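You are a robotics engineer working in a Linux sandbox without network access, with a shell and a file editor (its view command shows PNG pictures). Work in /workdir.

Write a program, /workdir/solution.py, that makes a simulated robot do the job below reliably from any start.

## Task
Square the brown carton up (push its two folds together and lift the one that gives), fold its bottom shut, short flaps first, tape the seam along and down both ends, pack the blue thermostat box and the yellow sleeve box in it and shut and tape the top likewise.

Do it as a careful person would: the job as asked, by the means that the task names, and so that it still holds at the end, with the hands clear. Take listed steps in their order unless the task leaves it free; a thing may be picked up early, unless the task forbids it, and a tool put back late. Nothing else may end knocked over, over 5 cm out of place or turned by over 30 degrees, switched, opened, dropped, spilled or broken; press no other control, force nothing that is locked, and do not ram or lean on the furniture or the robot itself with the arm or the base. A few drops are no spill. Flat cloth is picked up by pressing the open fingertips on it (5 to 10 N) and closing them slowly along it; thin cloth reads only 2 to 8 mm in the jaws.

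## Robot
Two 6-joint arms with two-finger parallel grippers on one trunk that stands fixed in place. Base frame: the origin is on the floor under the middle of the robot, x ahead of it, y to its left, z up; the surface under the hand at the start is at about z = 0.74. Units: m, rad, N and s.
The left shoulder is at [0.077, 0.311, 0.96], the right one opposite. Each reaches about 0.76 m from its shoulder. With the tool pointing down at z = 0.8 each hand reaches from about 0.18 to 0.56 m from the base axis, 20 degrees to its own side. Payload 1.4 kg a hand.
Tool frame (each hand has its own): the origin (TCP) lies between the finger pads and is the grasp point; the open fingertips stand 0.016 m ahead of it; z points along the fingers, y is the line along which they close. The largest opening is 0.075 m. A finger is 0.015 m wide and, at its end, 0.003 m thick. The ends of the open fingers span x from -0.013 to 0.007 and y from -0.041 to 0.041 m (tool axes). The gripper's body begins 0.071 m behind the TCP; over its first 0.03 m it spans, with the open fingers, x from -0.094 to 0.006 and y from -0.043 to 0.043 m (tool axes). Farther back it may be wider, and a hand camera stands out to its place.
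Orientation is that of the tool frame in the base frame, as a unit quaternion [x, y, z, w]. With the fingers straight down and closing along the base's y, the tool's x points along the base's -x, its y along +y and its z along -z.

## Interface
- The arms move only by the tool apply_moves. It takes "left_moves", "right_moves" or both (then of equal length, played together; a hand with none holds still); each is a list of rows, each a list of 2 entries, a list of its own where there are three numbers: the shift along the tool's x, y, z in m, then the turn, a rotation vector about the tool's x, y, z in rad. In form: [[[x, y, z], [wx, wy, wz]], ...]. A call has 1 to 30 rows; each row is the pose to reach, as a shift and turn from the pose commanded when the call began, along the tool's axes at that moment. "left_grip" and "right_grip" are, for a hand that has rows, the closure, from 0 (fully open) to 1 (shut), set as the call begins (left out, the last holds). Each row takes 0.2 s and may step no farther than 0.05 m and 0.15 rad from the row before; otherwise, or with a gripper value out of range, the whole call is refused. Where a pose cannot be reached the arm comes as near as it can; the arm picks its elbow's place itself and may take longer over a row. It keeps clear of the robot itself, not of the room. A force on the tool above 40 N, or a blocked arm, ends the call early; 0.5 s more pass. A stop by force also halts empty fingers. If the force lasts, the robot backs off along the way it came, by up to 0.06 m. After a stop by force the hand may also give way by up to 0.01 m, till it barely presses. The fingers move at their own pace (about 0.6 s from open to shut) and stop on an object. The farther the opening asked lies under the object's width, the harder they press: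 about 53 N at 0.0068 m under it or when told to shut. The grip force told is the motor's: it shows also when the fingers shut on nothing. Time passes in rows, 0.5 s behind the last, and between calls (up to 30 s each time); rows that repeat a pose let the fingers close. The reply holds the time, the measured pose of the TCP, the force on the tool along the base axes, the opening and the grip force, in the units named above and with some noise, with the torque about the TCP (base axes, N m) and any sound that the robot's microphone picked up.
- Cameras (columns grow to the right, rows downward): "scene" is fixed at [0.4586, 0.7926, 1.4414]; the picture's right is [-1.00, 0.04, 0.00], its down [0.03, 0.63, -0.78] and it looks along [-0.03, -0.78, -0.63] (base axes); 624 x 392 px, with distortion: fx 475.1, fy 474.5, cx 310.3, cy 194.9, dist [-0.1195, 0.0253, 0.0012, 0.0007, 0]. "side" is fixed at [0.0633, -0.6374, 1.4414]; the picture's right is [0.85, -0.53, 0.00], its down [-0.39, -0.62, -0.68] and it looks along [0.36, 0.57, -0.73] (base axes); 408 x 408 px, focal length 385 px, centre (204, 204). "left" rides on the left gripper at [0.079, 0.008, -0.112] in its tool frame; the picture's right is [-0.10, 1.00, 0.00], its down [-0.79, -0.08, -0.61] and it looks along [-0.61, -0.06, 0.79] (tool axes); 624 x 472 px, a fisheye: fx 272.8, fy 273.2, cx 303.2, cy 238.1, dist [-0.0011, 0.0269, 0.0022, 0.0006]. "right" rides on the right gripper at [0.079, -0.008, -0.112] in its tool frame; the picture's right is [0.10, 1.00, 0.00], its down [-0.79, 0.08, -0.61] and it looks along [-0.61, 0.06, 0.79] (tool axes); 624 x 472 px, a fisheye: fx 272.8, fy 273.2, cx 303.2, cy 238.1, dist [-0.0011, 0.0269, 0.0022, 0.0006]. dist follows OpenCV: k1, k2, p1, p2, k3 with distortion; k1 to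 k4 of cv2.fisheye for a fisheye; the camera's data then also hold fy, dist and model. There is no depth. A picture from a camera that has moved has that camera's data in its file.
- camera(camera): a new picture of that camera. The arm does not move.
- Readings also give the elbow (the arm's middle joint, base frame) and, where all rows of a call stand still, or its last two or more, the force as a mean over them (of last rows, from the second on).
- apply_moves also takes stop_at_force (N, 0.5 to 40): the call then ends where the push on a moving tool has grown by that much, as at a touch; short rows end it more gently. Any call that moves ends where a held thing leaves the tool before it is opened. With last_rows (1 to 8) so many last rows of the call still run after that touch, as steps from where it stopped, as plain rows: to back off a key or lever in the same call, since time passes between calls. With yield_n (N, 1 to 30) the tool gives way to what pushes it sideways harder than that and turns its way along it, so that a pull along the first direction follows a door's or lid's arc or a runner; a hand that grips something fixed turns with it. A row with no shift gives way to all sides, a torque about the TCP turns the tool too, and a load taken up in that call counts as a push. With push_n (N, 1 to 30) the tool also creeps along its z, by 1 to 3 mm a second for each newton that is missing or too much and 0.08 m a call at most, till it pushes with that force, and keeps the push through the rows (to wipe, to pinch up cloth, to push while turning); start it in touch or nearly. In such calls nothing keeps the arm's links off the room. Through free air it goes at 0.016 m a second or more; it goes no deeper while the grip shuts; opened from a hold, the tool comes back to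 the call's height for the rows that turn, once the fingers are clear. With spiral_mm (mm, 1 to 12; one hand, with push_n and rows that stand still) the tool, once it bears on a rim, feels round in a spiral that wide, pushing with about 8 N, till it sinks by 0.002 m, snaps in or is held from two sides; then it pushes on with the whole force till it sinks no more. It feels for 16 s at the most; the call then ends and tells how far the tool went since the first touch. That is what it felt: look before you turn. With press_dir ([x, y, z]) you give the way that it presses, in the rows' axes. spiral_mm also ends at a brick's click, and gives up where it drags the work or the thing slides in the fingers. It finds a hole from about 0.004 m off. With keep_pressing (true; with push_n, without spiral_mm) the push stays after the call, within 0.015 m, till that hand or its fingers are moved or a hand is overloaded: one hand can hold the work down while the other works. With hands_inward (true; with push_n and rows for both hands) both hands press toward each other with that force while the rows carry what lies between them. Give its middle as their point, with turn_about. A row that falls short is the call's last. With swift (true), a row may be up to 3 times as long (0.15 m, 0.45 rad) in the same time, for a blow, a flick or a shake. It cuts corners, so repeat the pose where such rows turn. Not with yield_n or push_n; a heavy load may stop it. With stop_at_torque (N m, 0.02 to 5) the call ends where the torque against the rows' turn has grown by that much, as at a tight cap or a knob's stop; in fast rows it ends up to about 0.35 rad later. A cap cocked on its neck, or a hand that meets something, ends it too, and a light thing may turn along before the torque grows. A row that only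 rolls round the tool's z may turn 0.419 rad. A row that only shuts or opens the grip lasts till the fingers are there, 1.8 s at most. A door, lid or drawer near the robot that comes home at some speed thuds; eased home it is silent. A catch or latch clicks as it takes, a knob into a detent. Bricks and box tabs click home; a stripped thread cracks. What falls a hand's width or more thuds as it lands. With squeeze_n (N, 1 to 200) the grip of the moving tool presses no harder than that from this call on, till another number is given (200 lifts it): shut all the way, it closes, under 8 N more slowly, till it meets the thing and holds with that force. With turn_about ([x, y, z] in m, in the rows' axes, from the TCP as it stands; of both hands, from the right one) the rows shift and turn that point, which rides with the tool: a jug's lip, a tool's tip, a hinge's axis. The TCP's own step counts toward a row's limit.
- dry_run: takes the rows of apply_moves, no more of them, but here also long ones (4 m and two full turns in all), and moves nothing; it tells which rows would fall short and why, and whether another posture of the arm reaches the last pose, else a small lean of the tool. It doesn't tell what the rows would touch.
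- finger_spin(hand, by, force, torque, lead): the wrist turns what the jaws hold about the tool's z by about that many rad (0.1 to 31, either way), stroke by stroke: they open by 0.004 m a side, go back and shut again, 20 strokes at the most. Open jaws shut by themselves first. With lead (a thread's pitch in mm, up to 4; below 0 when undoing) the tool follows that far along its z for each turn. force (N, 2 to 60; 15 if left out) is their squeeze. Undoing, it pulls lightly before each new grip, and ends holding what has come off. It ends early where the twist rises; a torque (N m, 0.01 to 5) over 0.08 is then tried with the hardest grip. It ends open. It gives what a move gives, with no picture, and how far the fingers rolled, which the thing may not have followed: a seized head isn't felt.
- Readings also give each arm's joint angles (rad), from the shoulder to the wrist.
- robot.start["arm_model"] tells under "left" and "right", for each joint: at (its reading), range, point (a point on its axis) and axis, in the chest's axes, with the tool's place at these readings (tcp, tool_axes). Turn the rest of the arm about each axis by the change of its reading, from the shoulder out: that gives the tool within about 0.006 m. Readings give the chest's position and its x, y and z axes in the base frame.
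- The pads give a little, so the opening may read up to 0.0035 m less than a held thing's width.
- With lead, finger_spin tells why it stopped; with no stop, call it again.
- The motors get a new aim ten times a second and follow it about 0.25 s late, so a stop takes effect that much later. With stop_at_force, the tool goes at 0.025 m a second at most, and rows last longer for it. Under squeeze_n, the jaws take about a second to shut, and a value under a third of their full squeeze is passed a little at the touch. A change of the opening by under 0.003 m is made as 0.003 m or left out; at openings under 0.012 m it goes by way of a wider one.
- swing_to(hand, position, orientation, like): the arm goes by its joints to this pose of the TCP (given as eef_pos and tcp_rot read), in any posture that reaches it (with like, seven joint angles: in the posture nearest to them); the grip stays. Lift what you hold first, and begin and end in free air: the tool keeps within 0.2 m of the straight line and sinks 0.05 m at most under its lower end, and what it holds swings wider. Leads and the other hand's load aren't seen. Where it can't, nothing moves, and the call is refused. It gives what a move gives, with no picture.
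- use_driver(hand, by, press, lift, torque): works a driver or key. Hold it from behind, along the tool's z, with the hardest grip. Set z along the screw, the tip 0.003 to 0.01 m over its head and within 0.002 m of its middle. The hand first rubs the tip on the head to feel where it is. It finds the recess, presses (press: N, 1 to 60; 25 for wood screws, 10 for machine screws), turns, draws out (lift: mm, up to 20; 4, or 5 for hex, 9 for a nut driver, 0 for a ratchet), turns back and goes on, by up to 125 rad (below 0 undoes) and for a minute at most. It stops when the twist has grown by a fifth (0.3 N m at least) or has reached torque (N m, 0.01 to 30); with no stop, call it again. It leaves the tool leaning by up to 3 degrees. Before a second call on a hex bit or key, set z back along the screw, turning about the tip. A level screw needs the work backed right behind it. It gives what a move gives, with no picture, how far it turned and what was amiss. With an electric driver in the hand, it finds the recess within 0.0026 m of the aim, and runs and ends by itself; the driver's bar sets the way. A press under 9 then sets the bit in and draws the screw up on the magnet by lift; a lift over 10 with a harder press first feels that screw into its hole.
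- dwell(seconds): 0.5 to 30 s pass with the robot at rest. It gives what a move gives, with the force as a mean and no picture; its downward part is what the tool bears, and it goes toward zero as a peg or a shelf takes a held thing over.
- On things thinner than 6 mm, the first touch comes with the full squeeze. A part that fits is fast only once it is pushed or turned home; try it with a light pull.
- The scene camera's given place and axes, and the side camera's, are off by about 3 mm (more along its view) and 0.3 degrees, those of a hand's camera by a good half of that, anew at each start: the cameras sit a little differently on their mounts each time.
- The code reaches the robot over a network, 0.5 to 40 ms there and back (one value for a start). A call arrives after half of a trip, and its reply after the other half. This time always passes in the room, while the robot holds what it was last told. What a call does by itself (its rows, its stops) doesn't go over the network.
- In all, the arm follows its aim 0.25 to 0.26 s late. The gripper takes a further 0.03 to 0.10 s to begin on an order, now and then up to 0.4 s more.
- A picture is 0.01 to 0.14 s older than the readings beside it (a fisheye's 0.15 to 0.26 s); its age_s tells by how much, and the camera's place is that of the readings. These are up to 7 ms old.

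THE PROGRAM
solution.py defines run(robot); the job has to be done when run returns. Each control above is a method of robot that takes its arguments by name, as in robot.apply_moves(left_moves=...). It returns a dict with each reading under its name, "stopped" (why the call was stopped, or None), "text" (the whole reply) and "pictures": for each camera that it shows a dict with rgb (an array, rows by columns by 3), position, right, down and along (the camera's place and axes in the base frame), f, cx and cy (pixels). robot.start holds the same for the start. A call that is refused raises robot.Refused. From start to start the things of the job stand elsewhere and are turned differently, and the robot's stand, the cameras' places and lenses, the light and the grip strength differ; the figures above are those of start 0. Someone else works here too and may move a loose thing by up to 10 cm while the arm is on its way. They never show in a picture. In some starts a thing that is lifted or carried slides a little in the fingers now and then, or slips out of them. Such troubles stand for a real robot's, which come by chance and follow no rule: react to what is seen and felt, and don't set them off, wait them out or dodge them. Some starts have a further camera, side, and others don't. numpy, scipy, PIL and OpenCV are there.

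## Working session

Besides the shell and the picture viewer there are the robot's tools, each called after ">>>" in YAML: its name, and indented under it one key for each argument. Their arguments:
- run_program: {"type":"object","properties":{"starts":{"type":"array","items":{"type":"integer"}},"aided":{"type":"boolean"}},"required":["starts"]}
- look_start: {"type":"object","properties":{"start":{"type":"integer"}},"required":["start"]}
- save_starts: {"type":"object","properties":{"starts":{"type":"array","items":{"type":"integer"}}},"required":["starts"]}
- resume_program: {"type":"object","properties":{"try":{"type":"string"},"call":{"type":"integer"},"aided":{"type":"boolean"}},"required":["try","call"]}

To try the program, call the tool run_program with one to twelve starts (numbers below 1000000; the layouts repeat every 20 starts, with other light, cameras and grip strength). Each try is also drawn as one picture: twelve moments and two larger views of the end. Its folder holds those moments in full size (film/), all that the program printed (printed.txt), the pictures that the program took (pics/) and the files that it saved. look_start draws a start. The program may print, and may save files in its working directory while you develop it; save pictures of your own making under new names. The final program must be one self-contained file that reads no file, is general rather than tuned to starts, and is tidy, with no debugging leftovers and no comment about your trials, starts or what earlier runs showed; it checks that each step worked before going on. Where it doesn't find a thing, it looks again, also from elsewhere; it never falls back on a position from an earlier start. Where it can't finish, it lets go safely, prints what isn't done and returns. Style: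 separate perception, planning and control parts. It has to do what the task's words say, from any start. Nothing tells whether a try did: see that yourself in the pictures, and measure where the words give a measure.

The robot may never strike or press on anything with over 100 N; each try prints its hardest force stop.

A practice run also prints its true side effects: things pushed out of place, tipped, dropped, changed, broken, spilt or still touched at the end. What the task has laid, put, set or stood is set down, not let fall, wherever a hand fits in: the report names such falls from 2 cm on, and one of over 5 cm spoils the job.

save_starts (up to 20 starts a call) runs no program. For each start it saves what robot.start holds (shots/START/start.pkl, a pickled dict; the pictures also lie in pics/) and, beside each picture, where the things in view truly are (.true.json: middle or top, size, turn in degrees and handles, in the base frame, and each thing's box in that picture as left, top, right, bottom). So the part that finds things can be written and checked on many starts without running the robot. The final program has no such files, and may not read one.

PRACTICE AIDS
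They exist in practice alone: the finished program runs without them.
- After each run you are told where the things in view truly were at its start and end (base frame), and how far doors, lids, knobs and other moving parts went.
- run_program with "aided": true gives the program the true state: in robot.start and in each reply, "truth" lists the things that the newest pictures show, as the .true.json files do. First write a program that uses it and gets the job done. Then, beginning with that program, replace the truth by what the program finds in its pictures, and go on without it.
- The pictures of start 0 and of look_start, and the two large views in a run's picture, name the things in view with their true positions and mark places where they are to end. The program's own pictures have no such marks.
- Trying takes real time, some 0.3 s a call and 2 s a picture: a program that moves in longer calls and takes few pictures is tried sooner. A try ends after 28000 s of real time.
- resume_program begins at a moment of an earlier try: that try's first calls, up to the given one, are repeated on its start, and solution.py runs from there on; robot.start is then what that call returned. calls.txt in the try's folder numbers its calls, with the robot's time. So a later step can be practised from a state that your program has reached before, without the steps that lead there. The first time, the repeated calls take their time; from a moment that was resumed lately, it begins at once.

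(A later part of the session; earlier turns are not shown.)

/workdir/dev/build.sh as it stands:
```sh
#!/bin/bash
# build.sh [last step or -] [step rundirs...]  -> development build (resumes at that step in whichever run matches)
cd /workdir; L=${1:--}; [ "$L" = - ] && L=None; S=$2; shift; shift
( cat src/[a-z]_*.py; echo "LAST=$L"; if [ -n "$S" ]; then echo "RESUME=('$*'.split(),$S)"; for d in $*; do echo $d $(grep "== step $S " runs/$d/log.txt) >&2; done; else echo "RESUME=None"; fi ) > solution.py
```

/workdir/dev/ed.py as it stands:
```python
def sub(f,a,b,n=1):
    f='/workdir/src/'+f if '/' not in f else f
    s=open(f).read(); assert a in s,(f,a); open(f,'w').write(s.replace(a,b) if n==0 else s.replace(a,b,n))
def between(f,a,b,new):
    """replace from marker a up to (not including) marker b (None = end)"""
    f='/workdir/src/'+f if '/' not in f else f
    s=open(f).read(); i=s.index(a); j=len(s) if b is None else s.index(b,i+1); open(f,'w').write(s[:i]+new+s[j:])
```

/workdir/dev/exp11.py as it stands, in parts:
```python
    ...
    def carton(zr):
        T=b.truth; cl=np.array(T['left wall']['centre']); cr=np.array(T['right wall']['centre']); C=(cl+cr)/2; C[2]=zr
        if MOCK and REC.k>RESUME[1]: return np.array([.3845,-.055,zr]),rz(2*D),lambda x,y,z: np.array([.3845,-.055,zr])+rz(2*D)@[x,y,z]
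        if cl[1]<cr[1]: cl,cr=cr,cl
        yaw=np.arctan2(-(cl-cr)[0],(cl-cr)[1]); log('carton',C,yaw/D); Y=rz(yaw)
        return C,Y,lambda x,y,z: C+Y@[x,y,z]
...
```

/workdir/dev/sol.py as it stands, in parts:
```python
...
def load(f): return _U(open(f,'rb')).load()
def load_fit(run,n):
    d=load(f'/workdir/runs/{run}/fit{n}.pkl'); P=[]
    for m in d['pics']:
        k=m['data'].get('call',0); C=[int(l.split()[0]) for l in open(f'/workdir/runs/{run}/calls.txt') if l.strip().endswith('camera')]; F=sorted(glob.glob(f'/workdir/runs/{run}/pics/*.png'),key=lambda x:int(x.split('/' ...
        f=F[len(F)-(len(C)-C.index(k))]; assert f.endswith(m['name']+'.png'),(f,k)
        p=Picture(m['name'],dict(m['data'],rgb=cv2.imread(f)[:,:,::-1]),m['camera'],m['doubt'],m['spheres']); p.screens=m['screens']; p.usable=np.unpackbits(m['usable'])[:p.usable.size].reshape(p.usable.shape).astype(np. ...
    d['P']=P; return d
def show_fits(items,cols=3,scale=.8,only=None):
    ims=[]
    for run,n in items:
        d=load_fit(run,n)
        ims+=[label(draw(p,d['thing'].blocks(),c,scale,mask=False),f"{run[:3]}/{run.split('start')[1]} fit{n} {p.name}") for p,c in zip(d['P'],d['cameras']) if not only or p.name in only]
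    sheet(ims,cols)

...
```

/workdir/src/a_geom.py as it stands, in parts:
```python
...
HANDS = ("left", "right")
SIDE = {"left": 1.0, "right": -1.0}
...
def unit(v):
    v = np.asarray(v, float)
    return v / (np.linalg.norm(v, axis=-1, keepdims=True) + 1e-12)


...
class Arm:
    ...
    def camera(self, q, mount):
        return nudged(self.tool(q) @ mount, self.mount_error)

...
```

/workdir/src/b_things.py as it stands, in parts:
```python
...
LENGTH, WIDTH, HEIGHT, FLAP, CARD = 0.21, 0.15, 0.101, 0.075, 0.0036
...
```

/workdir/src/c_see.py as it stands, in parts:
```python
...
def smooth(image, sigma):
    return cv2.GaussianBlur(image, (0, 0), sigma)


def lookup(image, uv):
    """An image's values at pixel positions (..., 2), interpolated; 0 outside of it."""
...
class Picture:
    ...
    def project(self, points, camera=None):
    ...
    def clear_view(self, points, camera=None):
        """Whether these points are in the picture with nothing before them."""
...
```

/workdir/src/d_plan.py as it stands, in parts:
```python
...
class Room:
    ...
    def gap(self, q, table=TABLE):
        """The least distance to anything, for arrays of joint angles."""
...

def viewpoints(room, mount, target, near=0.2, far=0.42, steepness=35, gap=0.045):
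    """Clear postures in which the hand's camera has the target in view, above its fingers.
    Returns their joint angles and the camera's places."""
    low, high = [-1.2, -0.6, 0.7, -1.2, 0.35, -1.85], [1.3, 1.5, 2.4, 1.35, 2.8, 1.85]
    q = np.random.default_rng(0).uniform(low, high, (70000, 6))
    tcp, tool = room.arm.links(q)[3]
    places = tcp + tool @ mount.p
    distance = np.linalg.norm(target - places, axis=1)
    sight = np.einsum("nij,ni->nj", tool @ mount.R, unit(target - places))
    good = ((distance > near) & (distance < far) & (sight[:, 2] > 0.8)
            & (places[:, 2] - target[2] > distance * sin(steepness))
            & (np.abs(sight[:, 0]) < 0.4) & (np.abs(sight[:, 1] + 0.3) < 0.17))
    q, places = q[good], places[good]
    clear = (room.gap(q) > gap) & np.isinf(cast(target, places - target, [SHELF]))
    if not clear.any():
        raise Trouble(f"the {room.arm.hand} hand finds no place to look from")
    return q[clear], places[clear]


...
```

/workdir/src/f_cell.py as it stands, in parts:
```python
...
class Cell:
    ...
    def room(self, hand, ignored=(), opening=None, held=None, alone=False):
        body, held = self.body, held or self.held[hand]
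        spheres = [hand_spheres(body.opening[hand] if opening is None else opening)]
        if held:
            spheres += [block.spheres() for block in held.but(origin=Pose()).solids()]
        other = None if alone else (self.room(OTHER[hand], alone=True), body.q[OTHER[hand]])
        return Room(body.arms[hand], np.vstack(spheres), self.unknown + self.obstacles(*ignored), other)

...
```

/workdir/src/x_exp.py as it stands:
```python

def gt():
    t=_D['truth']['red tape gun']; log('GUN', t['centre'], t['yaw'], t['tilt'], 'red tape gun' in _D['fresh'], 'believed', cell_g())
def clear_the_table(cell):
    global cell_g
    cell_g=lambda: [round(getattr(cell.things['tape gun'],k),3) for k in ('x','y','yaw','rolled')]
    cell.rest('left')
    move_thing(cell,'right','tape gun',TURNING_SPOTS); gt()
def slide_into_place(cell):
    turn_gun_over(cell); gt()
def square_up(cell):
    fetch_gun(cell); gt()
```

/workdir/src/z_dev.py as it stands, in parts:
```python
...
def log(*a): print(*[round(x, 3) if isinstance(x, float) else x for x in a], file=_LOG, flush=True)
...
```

```bash
cd /workdir && rm src/x_exp.py && cat src/h_carton.py
```

```text
# ---------------------------------------------------------------------------------------------
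# The job: the carton
# ---------------------------------------------------------------------------------------------

def drawn_back(cell, carton, gap=0.015):
    """The carton, as much nearer to the robot as it needs to be to keep off the leaflet."""
    if "leaflet" not in cell.things:
        return carton
    corners = cell.things["leaflet"].board.inv() @ carton.hull().corners()
    return carton.but(x=carton.x - max(0, (corners[:, 0].max() + gap) / cos(28)))


def flat_place(cell):
    return max((drawn_back(cell, FLAT.but(x=0.42, y=-0.145, yaw=yaw)) for yaw in (-15, -8, 0)),
               key=lambda carton: carton.x - 0.001 * carton.yaw)


def slide_into_place(cell):
    """Drags the flat carton, with a fingertip of each hand, to where it can be worked on."""
    body, goal = cell.body, flat_place(cell)

    def way(carton, hand, azimuth, dip, x):
        R = frame(heading(azimuth, dip), -X)
        spots = [carton.base.toward(goal.base, share) @ [x, 0.13 * SIDE[hand], 0.009]
                 for share in np.linspace(0, 1, 5)]
        drag = 2.5 * unit(spots[-1] - spots[0])
        return ([tip_at(spots[0] + 0.05 * Z, R), tip_at(spots[0], R), pressing(spots[0], R, -7 * Z)]
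                + [pressing(spot, R, drag - 7 * Z) for spot in spots[1:]]
                + [tip_at(spots[-1], R), tip_at(spots[-1] + 0.06 * Z, R)])

    def plan(carton):
        rooms = cell.rooms("carton")
        left = choose((way(carton, "left", *style)
                       for style in product((-60, -80), (60, 50, 40), (0, -0.03, 0.03, 0.07))),
                      lambda w: ease(rooms, {"left": w[1:]}), "slide the carton", 0.025)
        right = choose((way(carton, "right", *style)
                        for style in product((30, 90, 140), (75, 60), (0, 0.03, 0.06))),
                       lambda w: ease(rooms, {"left": left[1:], "right": w[1:]}),
                       "slide the carton", 0.022)
        return from_first({"left": left, "right": right})

    for allowed in (0.02, 0.025, 0.035):
        if cell.things["carton"].moved_from(goal) < allowed:
            return
        ways = cell.approach("carton", plan, grip=1)[1]
        cell.expect(goal)
        body.move(step=0.012, rest=2, **{hand: way[:3] for hand, way in ways.items()})
        body.move(step=0.012, rest=2, **{hand: way[3:-2] for hand, way in ways.items()})
        body.move(rest=3, **{hand: way[-2:] for hand, way in ways.items()})
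        cell.look("carton")
    if cell.things["carton"].moved_from(goal) > 0.04:
        raise Trouble("the flat carton does not slide")


class Folds:
    """The poses in which the edges of the fingertips bear right on the lying carton's two folds.
    Only there does a squeeze open it. 'lag' is how much higher each hand feels the table."""

    def __init__(self, carton):
        self.front = carton.base @ Pose(Y * (WIDTH * cos(carton.wall) + LENGTH) / 2)
        self.lag = dict.fromkeys(HANDS, 0.0)

    def edge(self, hand, spot, force):
        R = self.front.R @ frame(heading(-80, 37) if hand == "left" else heading(85, 45), -X)
        tip = self.front.raised(self.lag[hand]) @ spot - 0.003 * R[:, 1] * np.sign(R[2, 1])
        return pressing(tip, R, self.front.R @ force)

    @staticmethod
    def chord(wall):
        return np.array([0, -LENGTH - WIDTH * cos(wall), CARD + WIDTH * sin(wall)])

    def left(self, push=0.0, out=0.0, down=0.0):
        return self.edge("left", [0, out, 0.0048], [0, -push, -down])

    def right(self, wall, push=0.0, out=0.0):
        chord = self.chord(wall)
        return self.edge("right", chord - out * Y, -push * unit(chord))

    def squeezing(self, walls, push):
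        return {"left": [self.left(0.8 * push, down=3)], "right": [self.right(w, push) for w in walls]}

    def astride(self, wall, push=0.0, out=0.0):
        """The right hand's half-open jaws astride the raised fold, with a tip on either wall."""
        dip, opening = max(45, wall / 2), OPEN * (1 - AJAR)
        R, depth = self.front.R @ frame(heading(85, dip), -X), opening * cos(dip)
        inward = depth / np.tan(max(wall, dip) * DEG) + opening * sin(dip) / 2
        tips = self.front @ (self.chord(wall) + [0, inward - out, (CARD - depth) / 2])
        return pressing(tips, R, push * R[:, 2])

    def outside(self, wall, pose):
        """How far a pose of the right hand is outside the fold of a carton that is open so far."""
        return (pose.p - self.right(wall).p) @ self.front.R @ unit(self.chord(wall))


def set_tips_to_folds(cell):
    """Feels for the table beside the folds, and closes in on them."""
    def plan(carton):
        folds = Folds(carton)
        return {"left": folds.left(out=0.025).raised(0.04),
                "right": folds.right(carton.wall, out=0.025).raised(0.035)}, folds

    carton, folds = cell.approach("carton", plan, grip=1)
    body, wall = cell.body, carton.wall
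    touches = {"left": folds.left(out=0.018, down=2),
               "right": folds.edge("right", folds.chord(wall) * Y + [0, -0.018, 0.0042], -2 * Z)}
    body.move(step=0.012, rest=3, **{hand: [p, p.raised(-0.005)] for hand, p in touches.items()})
    folds.lag = {hand: body.pose(hand).p[2] - pose.p[2] for hand, pose in touches.items()}
    log('lag', folds.lag) #dev
    if max(folds.lag.values()) > 0.005:
        body.move(rest=2, **{hand: [pose.raised(0.06)] for hand, pose in touches.items()})
        for name in [*BOXES, "tape gun"]:
            cell.look(name)
        raise Trouble("something lies in the way beside the carton")
    body.move(step=0.005, rest=2, left=[folds.left(0, 0.01, 1), folds.left(0, 0.002, 2)],
              right=[folds.right(wall, out=0.018), folds.right(wall, out=0.008)])
    body.move(step=0.005, rest=2, **folds.squeezing([wall], 6))
    return carton, folds


def open_carton(cell):
    """Pushes the flat carton's two folds together and lifts the right one as it gives."""
    flat, folds = set_tips_to_folds(cell)
    body, wall, rest = cell.body, 40, flat.wall
    cell.expect(flat, flat.sheared(25.0, "near"))
    with suppress(Stopped):
        body.move(step=0.008, rest=2, **folds.squeezing(np.linspace(flat.wall, wall, 6), 8))
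        for push in (11, 14, 17, 20, 24):
            if folds.outside(wall, body.pose("right")) > 0.008:
                body.move(step=0.004, rest=3, **folds.squeezing([wall], push))
    tell('half'); log(folds.outside(wall, body.pose("right"))) #dev
    opened = cell.measure([flat.sheared(wall, "near")], cell.eyes.take("scene", *HANDS), 0.01, 5)
    if opened and opened.wall > 25:
        body.move(step=0.015, **folds.squeezing(np.linspace(wall, 85, 6), 3))
        wall, rest = 85, 36.0
    body.move(step=0.02, **folds.squeezing(np.linspace(wall, rest - 2, 6), 1))
    body.move(rest=2, left=[folds.left(out=0.025).raised(0.02)],
              right=[folds.right(rest, out=0.03), folds.right(rest, out=0.04).raised(0.02)])
    cell.expect(flat.sheared(max(rest, 10.0), "near"))
    cell.look("carton")


def crease_walls(cell):
    """Takes the raised fold on until the walls are bent well past square, since they spring back.
    The left fingertip keeps the carton from sliding until the wall leans over it."""
    def plan(carton):
        folds = Folds(carton)
        return {"left": folds.left(out=0.025).raised(0.02),
                "right": folds.astride(carton.wall, out=0.06).raised(0.01)}, folds

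    body, (carton, folds) = cell.body, cell.approach("carton", plan, grip=1)
    cell.expect(carton.sheared(64.0, "near"))
    body.grip(["right"], AJAR, rows=2)
    body.move(step=0.01, left=[folds.left(out=0.008), folds.left(down=3)],
              right=[folds.astride(carton.wall, out=0.014).raised(0.009)]
              + [folds.astride(wall, 2) for wall in np.linspace(carton.wall, 110, 8)])
    tell('110') #dev
    body.move(step=0.008, rest=4, right=[folds.astride(wall, 3) for wall in (117, 124, 131)],
              left=[folds.left(out=out).raised(0.4 * out) for out in (0, 0.015, 0.06)])
    tell('far') #dev
    body.move(step=0.02, rest=2, left=[folds.left(out=0.1).raised(0.08)],
              right=[folds.astride(wall) for wall in np.linspace(132, 58, 8)]
              + [folds.astride(58).backed(0.06)])
    cell.look("carton")


def make_room_for_folds(cell):
    clear_the_table(cell)
    if cell.things["carton"].moved_from(flat_place(cell)) > 0.04:
        slide_into_place(cell)
    if not out_of_the_way(cell.things["tape gun"].base):
        lay_gun_ready(cell)


def square_up(cell):
    """Walls that spring back far have not been bent enough to stay square."""
    for wanted in (60, 58, 55, 52):
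        if cell.things["carton"].wall < 5:
            make_room_for_folds(cell)
        if cell.things["carton"].wall < 15:
            open_carton(cell)
        if cell.things["carton"].wall >= 15:
            crease_walls(cell)
        if cell.things["carton"].wall > wanted:
            return
    raise Trouble("the carton has not opened")


def pinch_card(cell, hand):
    """Shuts a hand on a flap. Returns whether it has it."""
    cell.engaged.add(hand)
    cell.body.grip([hand], 1, rows=6)
    return 0.0012 < cell.body.opening[hand] < 0.012


def release_card(cell, hand):
    """Opens a hand on a flap and draws it off along its fingers."""
    body = cell.body
    pose = body.pose(hand)
    body.move(grip=AJAR, rest=3, **{hand: [pose]})
    body.move(step=0.012, rest=2, **{hand: [pose.backed(0.06)]})
    cell.engaged.discard(hand)


STANDING_PLACES = [Carton(x=0.345, y=-0.08, yaw=9), Carton(x=0.345, y=-0.1, yaw=6)]
EDGE_GRIPS = [Pose([0, along, 0.06], rx(skew) @ frame(-Z, side * Y))
              for skew, along, side in product((30, 15, 0, 45), (0.035, 0), (-1, 1))]


def tipping(carton, goal, first_bend, grip):
    """The right hand's poses that take the lying carton's upper flap and stand it up as the goal."""
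    edge = np.array([-WIDTH * sin(carton.wall) / 2 - CARD, 0, -HEIGHT / 2 - FLAP])
    hinge = carton.pose.inv() @ carton.hinge("far")
    poses = []
    for angle, bend in ((0, first_bend), (20, first_bend - 17), (45, 0), (60, 0), (75, -3), (90, -5)):
        share = min(angle / 60, 1)
        R = rz(carton.yaw + share * (goal.yaw - carton.yaw)) @ ry(angle - 90)
        foot = (1 - share) * (carton.pose @ edge) + share * (goal.pose @ edge)
        poses.append(Pose(foot - R @ edge, R) @ hinge @ Pose(R=ry(bend)) @ grip)
    low = poses[0].raised(0.012 - 0.06 * sin(first_bend))
    return [low.shifted(-0.04 * carton.base.R[:, 0]), low] + poses


def stand_up(cell):
    """Takes the lying carton by its upper flap and stands it on its far end. The hand holds on."""
    def plan(carton):
        wide, shut = cell.rooms("carton", opening=OPEN), cell.rooms("carton")
        goals = [place.sheared(carton.wall, "far") for place in STANDING_PLACES]
        styles = list(product((32, 45, 55), EDGE_GRIPS))
        goal, way = choose(
            ((goal, tipping(carton, goal, *style)) for goal, style in product(goals, styles)),
            lambda o: min(ease(wide, {"right": o[1][:3]}), ease(shut, {"right": o[1][3:]})),
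            "stand the carton up", 0.022)
        return {"right": way[0]}, (goal, way)

    body, (goal, way) = cell.body, cell.approach("carton", plan, grip=0)[1]
    body.move(step=0.01, right=way[:3])
    if not pinch_card(cell, "right"):
        raise Trouble("the upper flap is not between the fingers")
    cell.expect(goal)
    body.move(step=0.012, turn=2.5, right=way[3:], rest=3)
    body.relax("right")
    tell('stood') #dev


def draw_into_place(cell):
    """Takes the standing carton by its far flap and slides it into its place. The hand holds on."""
    def plan(carton):
        rooms = cell.rooms("carton", opening=OPEN)
        goal = carton.at(STANDING_PLACES[0].sheared(carton.wall, "far").base)
        first, last = (c.flap("far", carton.far) for c in (carton, goal))
        grips = [Pose(grip.p, ry(-lean) @ grip.R) for lean in (0, 12) for grip in EDGE_GRIPS]
        way = choose(([(first @ grip).backed(0.05), first @ grip, last @ grip] for grip in grips),
                     lambda w: ease(rooms, {"right": w}), "take the far flap", 0.015, -0.005)
        return {"right": way[0]}, (goal, way)

    goal, way = cell.approach("carton", plan, grip=0)[1]
    cell.body.move(step=0.01, right=way[:2])
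    if not pinch_card(cell, "right"):
        raise Trouble("the far flap is not between the fingers")
    cell.expect(goal)
    cell.body.move(step=0.01, turn=2.5, rest=3, right=way[2:])


def true_up(cell):
    """While the right hand holds the far flap, the left fingertip pushes the near wall along until
    the carton stays square."""
    def push(carton, wall, style, out=0.0):
        point = carton.sheared(wall, "far").walls()["left"][1] @ [0.005 + out, 0.05, 0.03]
        return tip_at(point, carton.base.R @ frame(heading(*style), -X))

    def way(carton, goal, style):
        return [push(carton, carton.wall, style, 0.035)] + [
            push(carton, wall, style) for wall in np.linspace(carton.wall, goal, 6)]

    def plan(carton):
        if carton.lying:
            raise Trouble("the carton has not stood up")
        rooms, held = cell.rooms("carton"), [cell.body.pose("right")] * 7
        style = choose(product((-80, -65, -50), (35, 25, 45)),
                       lambda s: ease(rooms, {"left": way(carton, 110, s), "right": held}),
                       "square the carton")
        return {"left": way(carton, 90, style)[0]}, style

    body, (carton, style) = cell.body, cell.approach("carton", plan, 1, HANDS)
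    for goal in (96.0, 100.0, 108.0, 116.0):
        if carton.wall > 95:
            back = carton.base.R[:, 1] * WIDTH * cos(carton.wall)
            cell.expect(carton.sheared(90.0, "near"))
            body.move(step=0.006, rest=2, right=[body.pose("right").shifted(back)])
        elif carton.wall < 86:
            cell.expect(carton.sheared(90.0, "far"))
            body.move(step=0.01, rest=3, left=way(carton, goal, style))
            tell(f'pushed {goal:.0f}') #dev
            body.move(step=0.012, rest=2, left=way(carton.sheared(75, "far"), goal, style)[::-1])
        else:
            break
        carton = cell.look("carton")
    release_card(cell, "right")
    tell('free') #dev
    if abs(carton.wall - 90) > 8:
        raise Trouble("the carton does not stay square")


def stand_bottom_up(cell):
    (stand_up if cell.things["carton"].lying else draw_into_place)(cell)
    true_up(cell)


def between_tips(hand, pivot, yaw, pitch, force=0.0, out=0.0):
    """A fingertip on the carton's end wall, on the line along the seam through a pivot."""
    outward = rz(yaw) @ Y * SIDE[hand]
    R = rz(yaw) @ ry(-pitch) @ frame([0, -SIDE[hand], -1], -X)
    return pressing(pivot + outward * (LENGTH / 2 + 0.004 + out), R, -force * outward)


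def squeezing_way(hand, stages):
    """A hand's poses that squeeze the carton, take it through stages (pivot, yaw, pitch) and let
    it go."""
    way = [between_tips(hand, *stages[0], 0, out) for out in (0.035, 0.005)]
    for a, b in zip(stages, stages[1:]):
        way += [between_tips(hand, *[u + share * (v - u) for u, v in zip(a, b)], 7)
                for share in (0, 0.33, 0.67)]
    return way + [between_tips(hand, *stages[-1], *push) for push in ((7, 0), (0, 0.003), (0, 0.035))]


def squeeze_along(cell, options, goal, *others):
    """Takes the carton between two fingertips to a goal. options(carton) gives lists of stages,
    from which each hand picks its own. Returns what the carton has become."""
    def plan(carton):
        rooms = cell.rooms("carton")
        return from_first({hand: choose((squeezing_way(hand, stages) for stages in options(carton)),
                                        lambda way: ease(rooms, {hand: way}),
                                        "take the carton between them", 0.012) for hand in HANDS})

    body, ways = cell.body, cell.approach("carton", plan, grip=1)[1]
    cell.expect(goal, *others)
    body.move(step=0.006, rest=2, **{hand: way[:3] for hand, way in ways.items()})
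    body.move(step=0.01, turn=3, rest=2, **{hand: way[3:-2] for hand, way in ways.items()})
    tell('rolled') #dev
    body.move(step=0.008, rest=2, **{hand: way[-2:] for hand, way in ways.items()})
    return cell.look("carton")


def roll(cell, spot, landed, goal, goal_spot, *others):
    """Takes the carton by a spot on the near side of its end walls, and rolls it a quarter turn
    away from the robot; its weight swings it the way that the hands turn. Then it is slid from
    where it has landed to its goal."""
    def options(carton):
        first, down, last = carton.pose @ spot, landed.pose @ goal_spot, goal.pose @ goal_spot
        corners = (carton.hull().corners() - first) @ carton.base.R
        radius = np.hypot(corners[:, 0].max(), corners[:, 2].min())
        ready = np.array([np.clip(first[0], 0.365, 0.39), down[1], first[2]])
        high = np.array([down[0] - 0.42 * radius, down[1], TABLE + radius + 0.01])
        return [[(first, carton.yaw, pitch), (ready, 0, 52 - spared), (high, 0, 20),
                 (high, 0, spared - 12), ((high + down) / 2 + 0.005 * Z, 0, spared - 12),
                 (down, 0, spared - 12), (last, goal.yaw, 5)]
                for spared in (0, 4, 8) for pitch in (52 - spared, 38, 24, 10)]

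    return squeeze_along(cell, options, goal, *others)


def shift(cell, **place):
    """Slides the upright carton to a place, unless it is about there."""
    goal = drawn_back(cell, cell.things["carton"].but(**place))
    if goal.moved_from(cell.things["carton"]) > 0.025:
        squeeze_along(cell, lambda carton: [
            [(c.pose @ [0, 0, 0.015], c.yaw, pitch) for c in (carton, goal)]
            for pitch in (10, 24, -5)], goal)


PACKING_PLACE = {"x": 0.365, "y": -0.005, "yaw": 20.0}


def bring_to_hand(cell):
    """Sees to it that the carton stands square, and where its flaps can be folded."""
    carton = cell.things["carton"]
    if carton.upright:
        shift(cell, **PACKING_PLACE)
    elif abs(carton.wall - 90) > 8 or carton.moved_from(STANDING_PLACES[0]) > 0.045:
        cell.rest("left")
        stand_bottom_up(cell)


def turn_over(cell):
    """Rolls the carton from its top flaps onto its side, and from there onto its taped bottom."""
    carton = cell.things["carton"]
    lying = drawn_back(cell, Carton(lying=True, under=90.0, x=0.43, y=-0.05))
    upright = drawn_back(cell, Carton(under=90.0, x=0.42, y=-0.05))
    goal = drawn_back(cell, upright.but(**PACKING_PLACE))
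    if carton.under < 45:
        carton = roll(cell, [-0.04, 0, -0.009], lying, lying, [0.04, 0, 0.009], upright)
    if carton.lying:
        carton = roll(cell, [0, 0, 0.033], upright, goal, [0, 0, 0.033])
    if not carton.upright:
        raise Trouble("the carton has not rolled over")
```

```bash
cd /workdir && cat src/i_flaps.py; cat dev/mock_extra.py | head -60
```

```text
# Flaps

LONG_FLAP = {"left": "near", "right": "far"}
BENT, CREASED = 25.0, 44.0
BAR_REACH = 0.056
BAR_TIP, BAR_HEEL = np.array([-0.004, 0, 0.016]), np.array([-0.09, 0, -0.052])


def creasing_ways(carton, pitch):
    """Both hands' poses that bend the short flaps in and let them up again. The fingers' sloping
    sides meet the flaps' edges and so press the carton down, which keeps it from shearing."""
    def on_flap(hand, bend):
        lean = np.interp(bend, (0, 30, 95), (-5, 5, 25))
        out = np.interp(bend, (0, 25), (0.009, 0.005))
        flap = carton.flap(hand, bend)
        R = carton.rim.R @ ry(-pitch) @ rx(-SIDE[hand] * lean) @ DOWN
        return pressing(flap @ [out, 0, 0.06], R, -flap.R[:, 0] * 3 * max(bend, 0) / 90)

    bends = (-22, -5, 10, 25, 40, 55, 70, 85, 98, 70, 45, 25)
    return {hand: [on_flap(hand, bend) for bend in bends] for hand in HANDS}


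def short_flap_ways(carton, azimuth):
    """The poses in which the right fingers' sloping edge, like a bar, comes down on the edge of the
    right flap, while the left fingertip tucks the left flap under it. Neither may slide on the
    card, which would drag the carton along."""
    rim = carton.rim

    def tip(bend):
        flap = carton.flap("left", bend)
        point = flap @ [0.005, 0, 0.05] - 0.03 * rim.R[:, 0]
        return pressing(point, rim.R @ ry(-9) @ rx(-40) @ DOWN, -flap.R[:, 0] * 2.5 * bend / 90)

    def bar(bend, force):
        R = rim.R @ frame(heading(azimuth, 53), Z)
        edge = carton.flap("right", bend) @ [CARD / 2, 0, FLAP]
        pose = Pose(edge + rim.R @ [0.017, BAR_REACH + LENGTH / 2 - FLAP, 0] - R @ BAR_TIP, R)
        return Press(pose, -force * Z, pose @ ((BAR_TIP + BAR_HEEL) / 2))

    stages = np.arange(9)
    left = [tip(bend) for bend in np.interp(stages, (0, 4), (carton.left, 84))]
    right = [bar(carton.right + share * (90 - carton.right), 6 * share ** 2)
             for share in np.interp(stages, (2, 8), (0, 1))]
    return {"left": [tip(carton.left - 25), *left, left[-1].raised(0.015), left[-1].backed(0.08)],
            "right": [right[0].raised(0.025), *right, right[-1], right[-1]]}


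def flap_grip(carton, hand, bend, pitch, lead=0, back=0.0):
    """The pose in which a hand holds its long flap by the end. With a lead, the hand is rolled
    ahead of the flap."""
    R = ry(-lead) @ frame([0, cos(pitch), -sin(pitch)], -SIDE[hand] * Z)
    return (carton.flap(LONG_FLAP[hand], bend) @ Pose([0, -0.092, 0.054], R)).backed(back)


def long_flap_way(carton, hand, pitch, lead):
    """Poses that take a long flap, crease it and bring it back to about where it will rest."""
    bend = getattr(carton, LONG_FLAP[hand])
    way = [flap_grip(carton, hand, bend, pitch, max(lead - bend, 0), back) for back in (0.05, 0)]
    return way + [flap_grip(carton, hand, max(further, bend), pitch)
                  for further in (25, 38, 52, 66, 82, 62, CREASED)]


def crease_short_flaps(cell):
    """Gives the short flaps a first bend. Once they lean inward, they keep the carton square."""
    def plan(carton):
        rooms, options = cell.rooms("carton"), (creasing_ways(carton, pitch) for pitch in (18, 25, 32))
        return from_first(choose(options, lambda o: ease(rooms, o), "crease the short flaps"))

    bring_to_hand(cell)
    carton, ways = cell.approach("carton", plan, grip=1)
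    if abs(carton.wall - 90) > 8:
        raise Trouble("the carton has not stayed square")
    cell.expect(carton.but(wall=90.0, left=48.0, right=48.0))
    cell.body.move(step=0.009, rest=2, **ways)
    carton = cell.look("carton")
    if min(carton.left, carton.right) < BENT:
        raise Trouble("the short flaps have not been creased")


def fold_short_flaps(cell):
    """Folds the short flaps and leaves the right hand lying across them."""
    def plan(carton):
        rooms = cell.rooms("carton")
        options = (short_flap_ways(carton, azimuth) for azimuth in (90, 96, 85))
        return from_first(choose(options, lambda o: ease(rooms, o), "fold the short flaps", 0.015))

    carton, ways = cell.approach("carton", plan, grip=1)
    cell.expect(carton.but(left=90.0, right=90.0))
    cell.engaged.add("right")
    cell.body.move(step=0.007, rest=2, **ways)
    tell('bar') #dev
    if cell.body.pose("right").p[2] > ways["right"][-1].p[2] + 0.02:
        raise Trouble("the short flaps have not gone down")
    cell.alternatives = []


def take_long_flap(cell, hand):
    """Grips the hand's long flap. Returns the poses that crease it, and the hand's pitch."""
    def plan(carton):
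        bar = carton.rim.inv() @ cell.body.pose("right") @ BAR_TIP
        if "right" in cell.engaged and abs(bar[1] - BAR_REACH) > 0.02:
            raise Trouble("the short flaps are not both held down")
        wide, shut = cell.rooms("carton", opening=OPEN), cell.rooms("carton")
        pitches = (20, 15, 25, 10, 30, 5) if hand == "left" else (30, 35, 25, 40, 20, 45)
        way, pitch = choose(
            ((long_flap_way(carton, hand, pitch, lead), pitch)
             for pitch, lead in product(pitches, (0, 15, 22))),
            lambda o: min(ease(wide, {hand: o[0][:2]}), ease(shut, {hand: o[0][2:]})),
            f"fold the {LONG_FLAP[hand]} flap", 0.018)
        return {hand: way[0]}, (way, pitch)

    way, pitch = cell.approach("carton", plan, grip=0)[1]
    cell.body.move(step=0.01, **{hand: way[:2]})
    if not pinch_card(cell, hand):
        raise Trouble(f"the {LONG_FLAP[hand]} flap is not between the fingers")
    return way[2:], pitch


def bend_flap(cell, hand, way, rest=2, lag=8):
    """Rolls a hand with its flap. A flap that jams holds it back and pries the fingers apart."""
    cell.body.move(step=0.01, turn=5, rest=rest, **{hand: way})
    if not 0.0012 < cell.body.opening[hand] < 0.008 or cell.body.lag(hand)[1] > lag:
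        raise Trouble(f"the {LONG_FLAP[hand]} flap has jammed or slipped out of the fingers")


def crease_long_flap(cell, hand, way):
    cell.expect(cell.things["carton"].but(**{LONG_FLAP[hand]: CREASED}))
    bend_flap(cell, hand, way[:-2], rest=4, lag=18)
    tell('down') #dev
    bend_flap(cell, hand, way[-2:], rest=0)
    cell.alternatives = []


def carry(cell, place, pitch):
    """Slides the carton to a place by its near flap, which the left hand holds."""
    carton = cell.things["carton"]
    start, end = (flap_grip(c, "left", CREASED, pitch) for c in (carton, carton.at(place)))
    cell.expect(carton.at(place))
    cell.body.move(step=0.012, turn=3, rest=3, left=[start.raised(0.004), end.raised(0.004), end])


def fold_flaps(cell):
    """Folds the short flaps, creases the long ones over them, and brings the carton to where its
    seam can be taped."""
    body = cell.body
    bring_to_hand(cell)
    if cell.things["carton"].near < BENT:
        fold_short_flaps(cell)
    way, pitch = take_long_flap(cell, "left")
    bend_flap(cell, "left", way[:2])
    if "right" in cell.engaged:
        bar = body.pose("right")
        body.move(step=0.015, right=[bar.raised(0.02), bar.backed(0.12).raised(0.02)])
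        cell.engaged.discard("right")
    crease_long_flap(cell, "left", way[2:])
    crease_long_flap(cell, "right", take_long_flap(cell, "right")[0])
    release_card(cell, "right")
    tell('far up') #dev
    cell.rest("right")
    carry(cell, taping_place(cell, pitch), pitch)
    release_card(cell, "left")
    tell('carried') #dev
    rim = cell.things["carton"].rim
    cell.go_to_view("right", rim.p, rim @ [-0.03, -0.27, 0.13])
    carton = cell.look("carton")
    if min(carton.near, carton.far) < BENT:
        raise Trouble("the long flaps have not been creased")
_true_up=true_up
def true_up(cell):
    look=Cell.look; n=[0]
    def fake(s,name,*a,**k):
        n[0]+=1
        if n[0]>1: s.things[name]=s.things[name].sheared(90.,'far')
        return s.things[name]
    Cell.look=fake; _true_up(cell); Cell.look=look
def pinch_card(cell,hand): cell.body.grip([hand],1); cell.engaged.add(hand); return True
_D['truth']={n:0 for n in BOXES}

def _pi(s,pose,force,point): Pose.__init__(s,pose.p,pose.R)
Press.__init__=_pi
_rake=rake
def rake(cell,name): _rake(cell,name); b=cell.things[name]; cell.things[name]=b.but(x=b.x-.07); log('raked')
def find_inside(cell,box): return box
```

```bash
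cd /workdir && df -h . | tail -1; for d in runs/07[589]* runs/081*; do echo -n "$d:$(ls $d/pics 2>/dev/null | wc -l) "; done; echo; dev/sp <<'E'
import re
def contrast(carton, pictures, depths=(0.075,0.062,0.052,0.045,0.03,0.012)):
    ends = [[((0, side * (LENGTH / 2 + CARD), -depth), side * Y) for depth in depths] for side in (-1, 1)]
    seam = [((0, y, CARD / 2), Z) for y in np.linspace(-0.095, 0.095, 3)]
    stations, normals = np.swapaxes(ends[0] + seam + ends[1][::-1], 0, 1)
    rim, best = carton.rim, -np.inf
    for picture, side in product(pictures, (1, -1)):
        tape, card = (rim @ (stations + side * across * X) for across in (0.01, 0.045))
        facing = (unit(picture.camera.p - tape) @ rim.R * normals).sum(axis=1) > 0.25
        seen = facing & picture.clear_view(tape) & picture.clear_view(card)
        warmth = lookup(smooth(picture.warm, 1.2), picture.project(np.array([tape, card])))
        best = np.maximum(best, np.where(seen, warmth[0] - warmth[1], -np.inf))
    return best
for run in sorted(os.path.basename(d) for d in glob.glob('/workdir/runs/07[589]*')+glob.glob('/workdir/runs/081*')):
    L=open(f'/workdir/runs/{run}/log.txt').read()
    for st in (10,15):
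        i=L.find(f'== step {st} ')
        if i<0: continue
        n=int(re.findall(r'fit(\d+) carton',L[:i])[-1])
        try: d=load_fit(run,n)
        except Exception as e: print(run,st,'nopics'); continue
        c=contrast(d['thing'],d['P'])
        print(run[:3],run[9:].rjust(2),st,n,' '.join('  -' if np.isinf(v) else '%3.0f'%(100*v) for v in c))
E
```

```text
/dev/vda        252G  6.5G   75G   8% /
runs/075_start1:456 runs/075_start3:494 runs/075_start6:436 runs/075_start8:274 runs/078_start10:512 runs/078_start11:432 runs/078_start4:376 runs/078_start9:458 runs/079_start0:432 runs/079_start2:418 runs/079_start4:446 runs/079_start5:396 runs/081_start12:480 runs/081_start16:432 runs/081_start17:458 runs/081_start7:450 
075  1 10 48  -3  -3   6   3  21  32  67  58  64  89   1   1   1   1   1
075  1 15 73  45  50  53  54  62  60  67  67  70  80  78  77  78  60   2
075  3 10 41   2  10  53  53  52  51  73  74  70  87  83  83  81  27   1
075  3 15 80  42  48  51  48  48  51  74  75  79  80  78  75  70  71  70
075  6 10 44   -   -   -   -  17  24  60  70  78  87  86   1   1   1   0
075  6 15 69  13  21  26  28  32  30  64  72  80  77  73  68  65  65  63
078 10 10 54  -1   8  44  43  40  41  77  77  70  90  88  82  90  10   0
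078 10 15 81  45  52   -   -   -   -  73  79  78  76  68  69  69  69  68
078 11 10 42   0   3   5   5   2   9  85  82  78  82  75  72  70  12   1
078 11 15 69  22  22  26  25  30  30  84  82  81  70  66  64  64  62  61
078  4 10 43   2   6  25  22  26  27  72  69  79  84  80  75  75   1   1
078  9 10 43   1   3  57  57  57  57  84  83  81  88  87  85  83   6   1
078  9 15 74  33  31  29  48  45  49  82  81  77  77  74  75  73  73  72
079  0 10 39   0  18  45  48  47  47  80  73  77  96  93  91  79  15   1
079  0 15 69  30  38  40  38  40  44  82  67  79  73  71  68  66  66  61
079  2 10 45  -2  -1  43  62  62  56  82  81  80  78  73  70  68   1  -0
079  4 10 41  -0   3  22  30  26  31  70  68  82  87  77  73  73   2   0
079  4 15 71  20  25  21  17  39  43  48  80  88  66  66  65  66  68  67
079  5 10 37   2  12  59  63  66  69  80  70  64  69  64  64  64   7   1
079  5 15 63  60  61  60  59  59  63  75  77  74  62  60  61  64  64  64
081 12 10 41  -2   7  28  36  39  46  77  81  80  60  57  58  59  11   2
081 12 15 77   -   -  31  28  27  33  88  79  80  55  56  56  59  59  57
081 16 10 41  -1   6  13  14  31  36  69  58  70  83  80  79  76   4   1
081 16 15 69  48  55  45  40  36  35  61  64  74  75  71  69  70  68  64
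081 17 10 48   -   0  47  53  54  57  75  62  75  87  86  82  83   2   1
081 17 15 75  39  46  51   -   -   -  69  74  81  81  75  67  65  66  66
081  7 10 46   -   -   -   -   -  23 118  62  72  89  88  92  87   4   2
081  7 15 73  34  39  44  42   -   -  82  77  83  85  75  71  68  68  64
```

```bash
cd /workdir && dev/sp <<'E'
show_fits([('078_start11',42),('081_start16',41),('075_start6',44),('081_start7',46),('078_start11',69),('079_start5',37)],3,.68,only=('right',))
E
```

```text
(no output)
```

View /workdir/v/a.png

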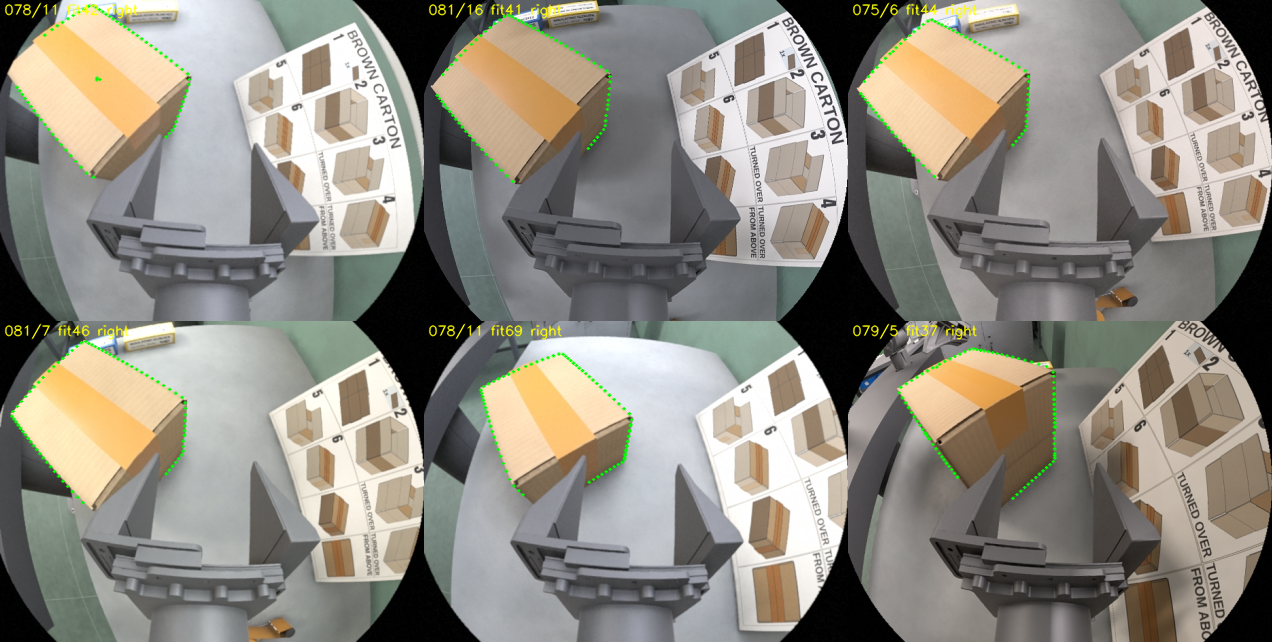

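```bash
cd /workdir && dev/sp <<'E'
for run in ('078_start11','081_start16','081_start7','079_start4','081_start12','079_start5'):
  for st in (10,15):
    cell=load(f'/workdir/runs/{run}/step{st}.pkl')[0]; rim=cell.things['carton'].rim; o=''
    for hand in HANDS:
        end=rim@[0,SIDE[hand]*LENGTH/2,-0.03]; n=SIDE[hand]*rim.R[:,1]
        q,places=viewpoints(cell.room(hand,opening=0,alone=True),cell.eyes.mounts[hand],end,near=0.14,far=0.36,steepness=15)
        f=unit(places-end)@n; o+=f' {hand} n={len(q)} best {f.max():.2f} n>.7 {(f>.7).sum()}'
        for out,up in ((.185,.14),(.24,.08),(.3,.05)):
            k=np.argmin(np.linalg.norm(places-(end+out*n+up*Z),axis=1)+0.03*np.linalg.norm(q-cell.body.q[hand],axis=1)); o+=f' [{f[k]:.2f} d{np.linalg.norm(places[k]-end):.2f} z{places[k][2]-end[2]:.2f}]'
    print(run,st,o)
E
```

```text
078_start11 10  left n=203 best 0.93 n>.7 69 [0.83 d0.21 z0.12] [0.87 d0.25 z0.12] [0.93 d0.31 z0.08] right n=210 best 0.63 n>.7 0 [0.63 d0.18 z0.12] [0.63 d0.18 z0.12] [0.63 d0.18 z0.12]
078_start11 15  left n=240 best 0.94 n>.7 57 [0.75 d0.24 z0.16] [0.88 d0.21 z0.10] [0.91 d0.29 z0.12] right n=213 best 0.79 n>.7 2 [0.46 d0.24 z0.20] [0.46 d0.24 z0.20] [0.79 d0.20 z0.10]
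081_start16 10  left n=203 best 0.89 n>.7 71 [0.79 d0.23 z0.14] [0.89 d0.25 z0.11] [0.89 d0.25 z0.11] right n=236 best 0.68 n>.7 0 [0.68 d0.18 z0.12] [0.68 d0.18 z0.12] [0.68 d0.18 z0.12]
081_start16 15  left n=243 best 0.93 n>.7 52 [0.75 d0.24 z0.16] [0.90 d0.29 z0.12] [0.90 d0.29 z0.12] right n=227 best 0.80 n>.7 2 [0.44 d0.27 z0.23] [0.80 d0.20 z0.09] [0.80 d0.20 z0.09]
081_start7 10  left n=197 best 0.91 n>.7 75 [0.85 d0.22 z0.12] [0.85 d0.22 z0.12] [0.86 d0.28 z0.14] right n=232 best 0.70 n>.7 1 [0.70 d0.18 z0.12] [0.70 d0.18 z0.12] [0.70 d0.18 z0.12]
081_start7 15  left n=229 best 0.93 n>.7 55 [0.75 d0.24 z0.16] [0.87 d0.21 z0.10] [0.90 d0.30 z0.11] right n=237 best 0.76 n>.7 1 [0.54 d0.25 z0.20] [0.54 d0.25 z0.20] [0.54 d0.25 z0.20]
079_start4 10  left n=182 best 0.92 n>.7 68 [0.81 d0.25 z0.14] [0.81 d0.25 z0.14] [0.85 d0.31 z0.16] right n=205 best 0.74 n>.7 3 [0.74 d0.19 z0.12] [0.74 d0.19 z0.12] [0.74 d0.19 z0.12]
079_start4 15  left n=194 best 0.90 n>.7 41 [0.80 d0.22 z0.13] [0.88 d0.28 z0.13] [0.88 d0.28 z0.13] right n=219 best 0.73 n>.7 1 [0.41 d0.25 z0.23] [0.41 d0.25 z0.23] [0.59 d0.32 z0.23]
081_start12 10  left n=207 best 0.94 n>.7 82 [0.78 d0.22 z0.13] [0.87 d0.25 z0.12] [0.94 d0.31 z0.08] right n=242 best 0.64 n>.7 0 [0.56 d0.24 z0.17] [0.56 d0.24 z0.17] [0.56 d0.24 z0.17]
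081_start12 15  left n=229 best 0.91 n>.7 49 [0.80 d0.22 z0.13] [0.80 d0.22 z0.13] [0.91 d0.32 z0.09] right n=222 best 0.80 n>.7 1 [0.43 d0.28 z0.24] [0.80 d0.20 z0.09] [0.80 d0.20 z0.09]
079_start5 10  left n=185 best 0.93 n>.7 66 [0.69 d0.25 z0.17] [0.87 d0.24 z0.11] [0.89 d0.32 z0.15] right n=234 best 0.76 n>.7 1 [0.76 d0.21 z0.13] [0.76 d0.21 z0.13] [0.76 d0.21 z0.13]
079_start5 15  left n=232 best 0.95 n>.7 58 [0.76 d0.23 z0.15] [0.92 d0.29 z0.11] [0.92 d0.29 z0.11] right n=238 best 0.81 n>.7 4 [0.60 d0.26 z0.20] [0.60 d0.26 z0.20] [0.60 d0.26 z0.20]
```

```bash
cd /workdir && python3 - <<'E'
exec(open('dev/ed.py').read())
sub('d_plan.py','steepness=35, gap=0.045):','steepness=35, aside=0.4):')
sub('d_plan.py','(sight[:, 2] > 0.8)','(sight[:, 2] > 0)')
sub('d_plan.py','(np.abs(sight[:, 0]) < 0.4)','(np.abs(sight[:, 0]) < aside)')
sub('d_plan.py','(room.gap(q) > gap)','(room.gap(q) > 0.045)')
E
grep -n "gap=" src/*.py; dev/build.sh -; dev/sp <<'E'
for run in ('078_start11','081_start16','081_start7','079_start4','081_start12','079_start5'):
  for st in (10,15):
    cell=load(f'/workdir/runs/{run}/step{st}.pkl')[0]; rim=cell.things['carton'].rim; o=''
    for hand,aside in (('right',.55),('right',.65),('left',.65)):
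        end=rim@[0,SIDE[hand]*LENGTH/2,-0.03]; n=SIDE[hand]*rim.R[:,1]
        q,places=viewpoints(cell.room(hand,opening=0,alone=True),cell.eyes.mounts[hand],end,near=0.14,far=0.36,steepness=15,aside=aside)
        f=unit(places-end)@n; o+=f' {hand[0]} n={len(q)} best {f.max():.2f} n>.7 {(f>.7).sum()}'
        for out,up in ((.2,0),(.3,-.1)):
            k=np.argmin(np.linalg.norm(places-(end+out*n+up*Z),axis=1)+0.03*np.linalg.norm(q-cell.body.q[hand],axis=1)); o+=f' [{f[k]:.2f} d{np.linalg.norm(places[k]-end):.2f} z{places[k][2]-end[2]:.2f}]'
    print(run,st,o)
E
```

```text
src/h_carton.py:7:def drawn_back(cell, carton, gap=0.015):
078_start11 10  r n=305 best 0.82 n>.7 3 [0.63 d0.18 z0.12] [0.82 d0.21 z0.06] r n=389 best 0.83 n>.7 6 [0.83 d0.26 z0.14] [0.83 d0.26 z0.14] l n=379 best 0.94 n>.7 124 [0.94 d0.16 z0.05] [0.90 d0.26 z0.08]
078_start11 15  r n=285 best 0.84 n>.7 3 [0.84 d0.22 z0.07] [0.84 d0.22 z0.07] r n=359 best 0.84 n>.7 6 [0.84 d0.22 z0.07] [0.84 d0.22 z0.07] l n=393 best 0.94 n>.7 90 [0.88 d0.21 z0.10] [0.94 d0.31 z0.09]
081_start16 10  r n=350 best 0.75 n>.7 1 [0.68 d0.18 z0.12] [0.69 d0.23 z0.14] r n=430 best 0.85 n>.7 3 [0.85 d0.27 z0.14] [0.85 d0.27 z0.14] l n=377 best 0.96 n>.7 119 [0.96 d0.17 z0.04] [0.88 d0.26 z0.07]
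081_start16 15  r n=337 best 0.84 n>.7 4 [0.84 d0.22 z0.08] [0.84 d0.22 z0.08] r n=421 best 0.96 n>.7 13 [0.96 d0.15 z0.04] [0.85 d0.30 z0.16] l n=415 best 0.93 n>.7 89 [0.85 d0.24 z0.11] [0.93 d0.31 z0.09]
081_start7 10  r n=339 best 0.76 n>.7 3 [0.70 d0.18 z0.12] [0.70 d0.18 z0.12] r n=420 best 0.76 n>.7 6 [0.70 d0.18 z0.12] [0.72 d0.22 z0.14] l n=362 best 0.95 n>.7 133 [0.95 d0.18 z0.06] [0.93 d0.23 z0.08]
081_start7 15  r n=333 best 0.79 n>.7 3 [0.79 d0.23 z0.08] [0.79 d0.23 z0.08] r n=422 best 0.85 n>.7 7 [0.85 d0.31 z0.16] [0.85 d0.31 z0.16] l n=397 best 0.93 n>.7 93 [0.87 d0.21 z0.10] [0.93 d0.31 z0.09]
079_start4 10  r n=284 best 0.74 n>.7 6 [0.74 d0.19 z0.12] [0.74 d0.19 z0.12] r n=369 best 0.82 n>.7 9 [0.74 d0.19 z0.12] [0.81 d0.26 z0.13] l n=327 best 0.92 n>.7 112 [0.90 d0.21 z0.08] [0.88 d0.26 z0.12]
079_start4 15  r n=303 best 0.73 n>.7 1 [0.64 d0.22 z0.16] [0.64 d0.22 z0.16] r n=378 best 0.73 n>.7 2 [0.64 d0.22 z0.16] [0.64 d0.22 z0.16] l n=312 best 0.90 n>.7 63 [0.80 d0.22 z0.13] [0.88 d0.28 z0.13]
081_start12 10  r n=347 best 0.78 n>.7 2 [0.69 d0.22 z0.13] [0.69 d0.22 z0.13] r n=428 best 0.82 n>.7 5 [0.82 d0.21 z0.12] [0.76 d0.22 z0.06] l n=389 best 0.94 n>.7 141 [0.89 d0.20 z0.08] [0.90 d0.26 z0.08]
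081_start12 15  r n=302 best 0.80 n>.7 1 [0.80 d0.20 z0.09] [0.80 d0.20 z0.09] r n=390 best 0.80 n>.7 2 [0.80 d0.20 z0.09] [0.80 d0.20 z0.09] l n=379 best 0.91 n>.7 82 [0.88 d0.21 z0.10] [0.91 d0.32 z0.09]
079_start5 10  r n=333 best 0.78 n>.7 4 [0.76 d0.21 z0.13] [0.76 d0.21 z0.13] r n=418 best 0.78 n>.7 6 [0.76 d0.21 z0.13] [0.76 d0.21 z0.13] l n=357 best 0.93 n>.7 122 [0.89 d0.19 z0.08] [0.89 d0.19 z0.08]
079_start5 15  r n=337 best 0.81 n>.7 4 [0.60 d0.26 z0.20] [0.81 d0.23 z0.08] r n=430 best 0.81 n>.7 11 [0.60 d0.26 z0.20] [0.81 d0.23 z0.08] l n=407 best 0.95 n>.7 94 [0.91 d0.21 z0.09] [0.92 d0.28 z0.07]
```

```bash
cd /workdir && dev/sm 081 | cut -c1-200; for r in 075_start1 075_start6; do N=100 dev/lg $r 9 'roller|heard|\] t=' | grep -A12 -B0 "roller" | grep -E "roller|heard" | cut -c1-120; echo; done
```

```text
start12:
 s14 [406] TEXT ['heard: thud', 'stopped in row 26 (right hand): the held thing left the tool
 s14 [406] !! retry a move stopped: stopped in row 26 (right hand): the held thing left the tool
start16:
start17:
start7:
 roller [-3 -147 -45] tilt [-.8 .5 -.2] carton [-3 -6 0]
 TEXT ['heard: rip']
 roller [-1 -128 -46] tilt [-2.6 .4 -.1] carton [-3 -6 0]
 TEXT ['heard: rip']
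 roller [-3 -127 -3] tilt [-2.2 .8 -.3] carton [-3 -6 0]
 TEXT ['heard: rip, rip']
 roller [3 3 14] tilt [-.7 -.3 0] carton [-2 -6 0]
 TEXT ['heard: rip, rip']
 TEXT ['heard: rip, rip, rip']
 roller [-8 90 15] tilt [-2.4 .6 -1] carton [-2 -6 0]
 TEXT ['heard: rip']
 roller [-7 115 -44] tilt [-2.4 .6 -1] carton [-1 -7 0]
 TEXT ['heard: snap']
 roller [-3 118 -46] tilt [-1.2 .2 -.2] carton [-1 -6 0]

 roller [3 -151 -43] tilt [-1.9 -1 .4] carton [-6 -3 1]
 TEXT ['heard: rip']
 roller [5 -123 -44] tilt [-1.5 -1.3 .5] carton [-6 -3 1]
 TEXT ['heard: rip']
 roller [1 -125 -2] tilt [-2 -.2 .1] carton [-6 -3 1]
 TEXT ['heard: rip, rip, rip']
 roller [5 5 14] tilt [-0 -1 .1] carton [-6 -3 1]
 TEXT ['heard: rip, rip']
 roller [2 90 15] tilt [-2.4 -.2 .3] carton [-11 -3 1]
 TEXT ['heard: rip, rip']
 roller [4 116 -43] tilt [-1.7 -.4 .7] carton [-11 -4 1]
 TEXT ['heard: snap']
 roller [5 121 -46] tilt [-1 -.5 .5] carton [-9 -3 1]
```

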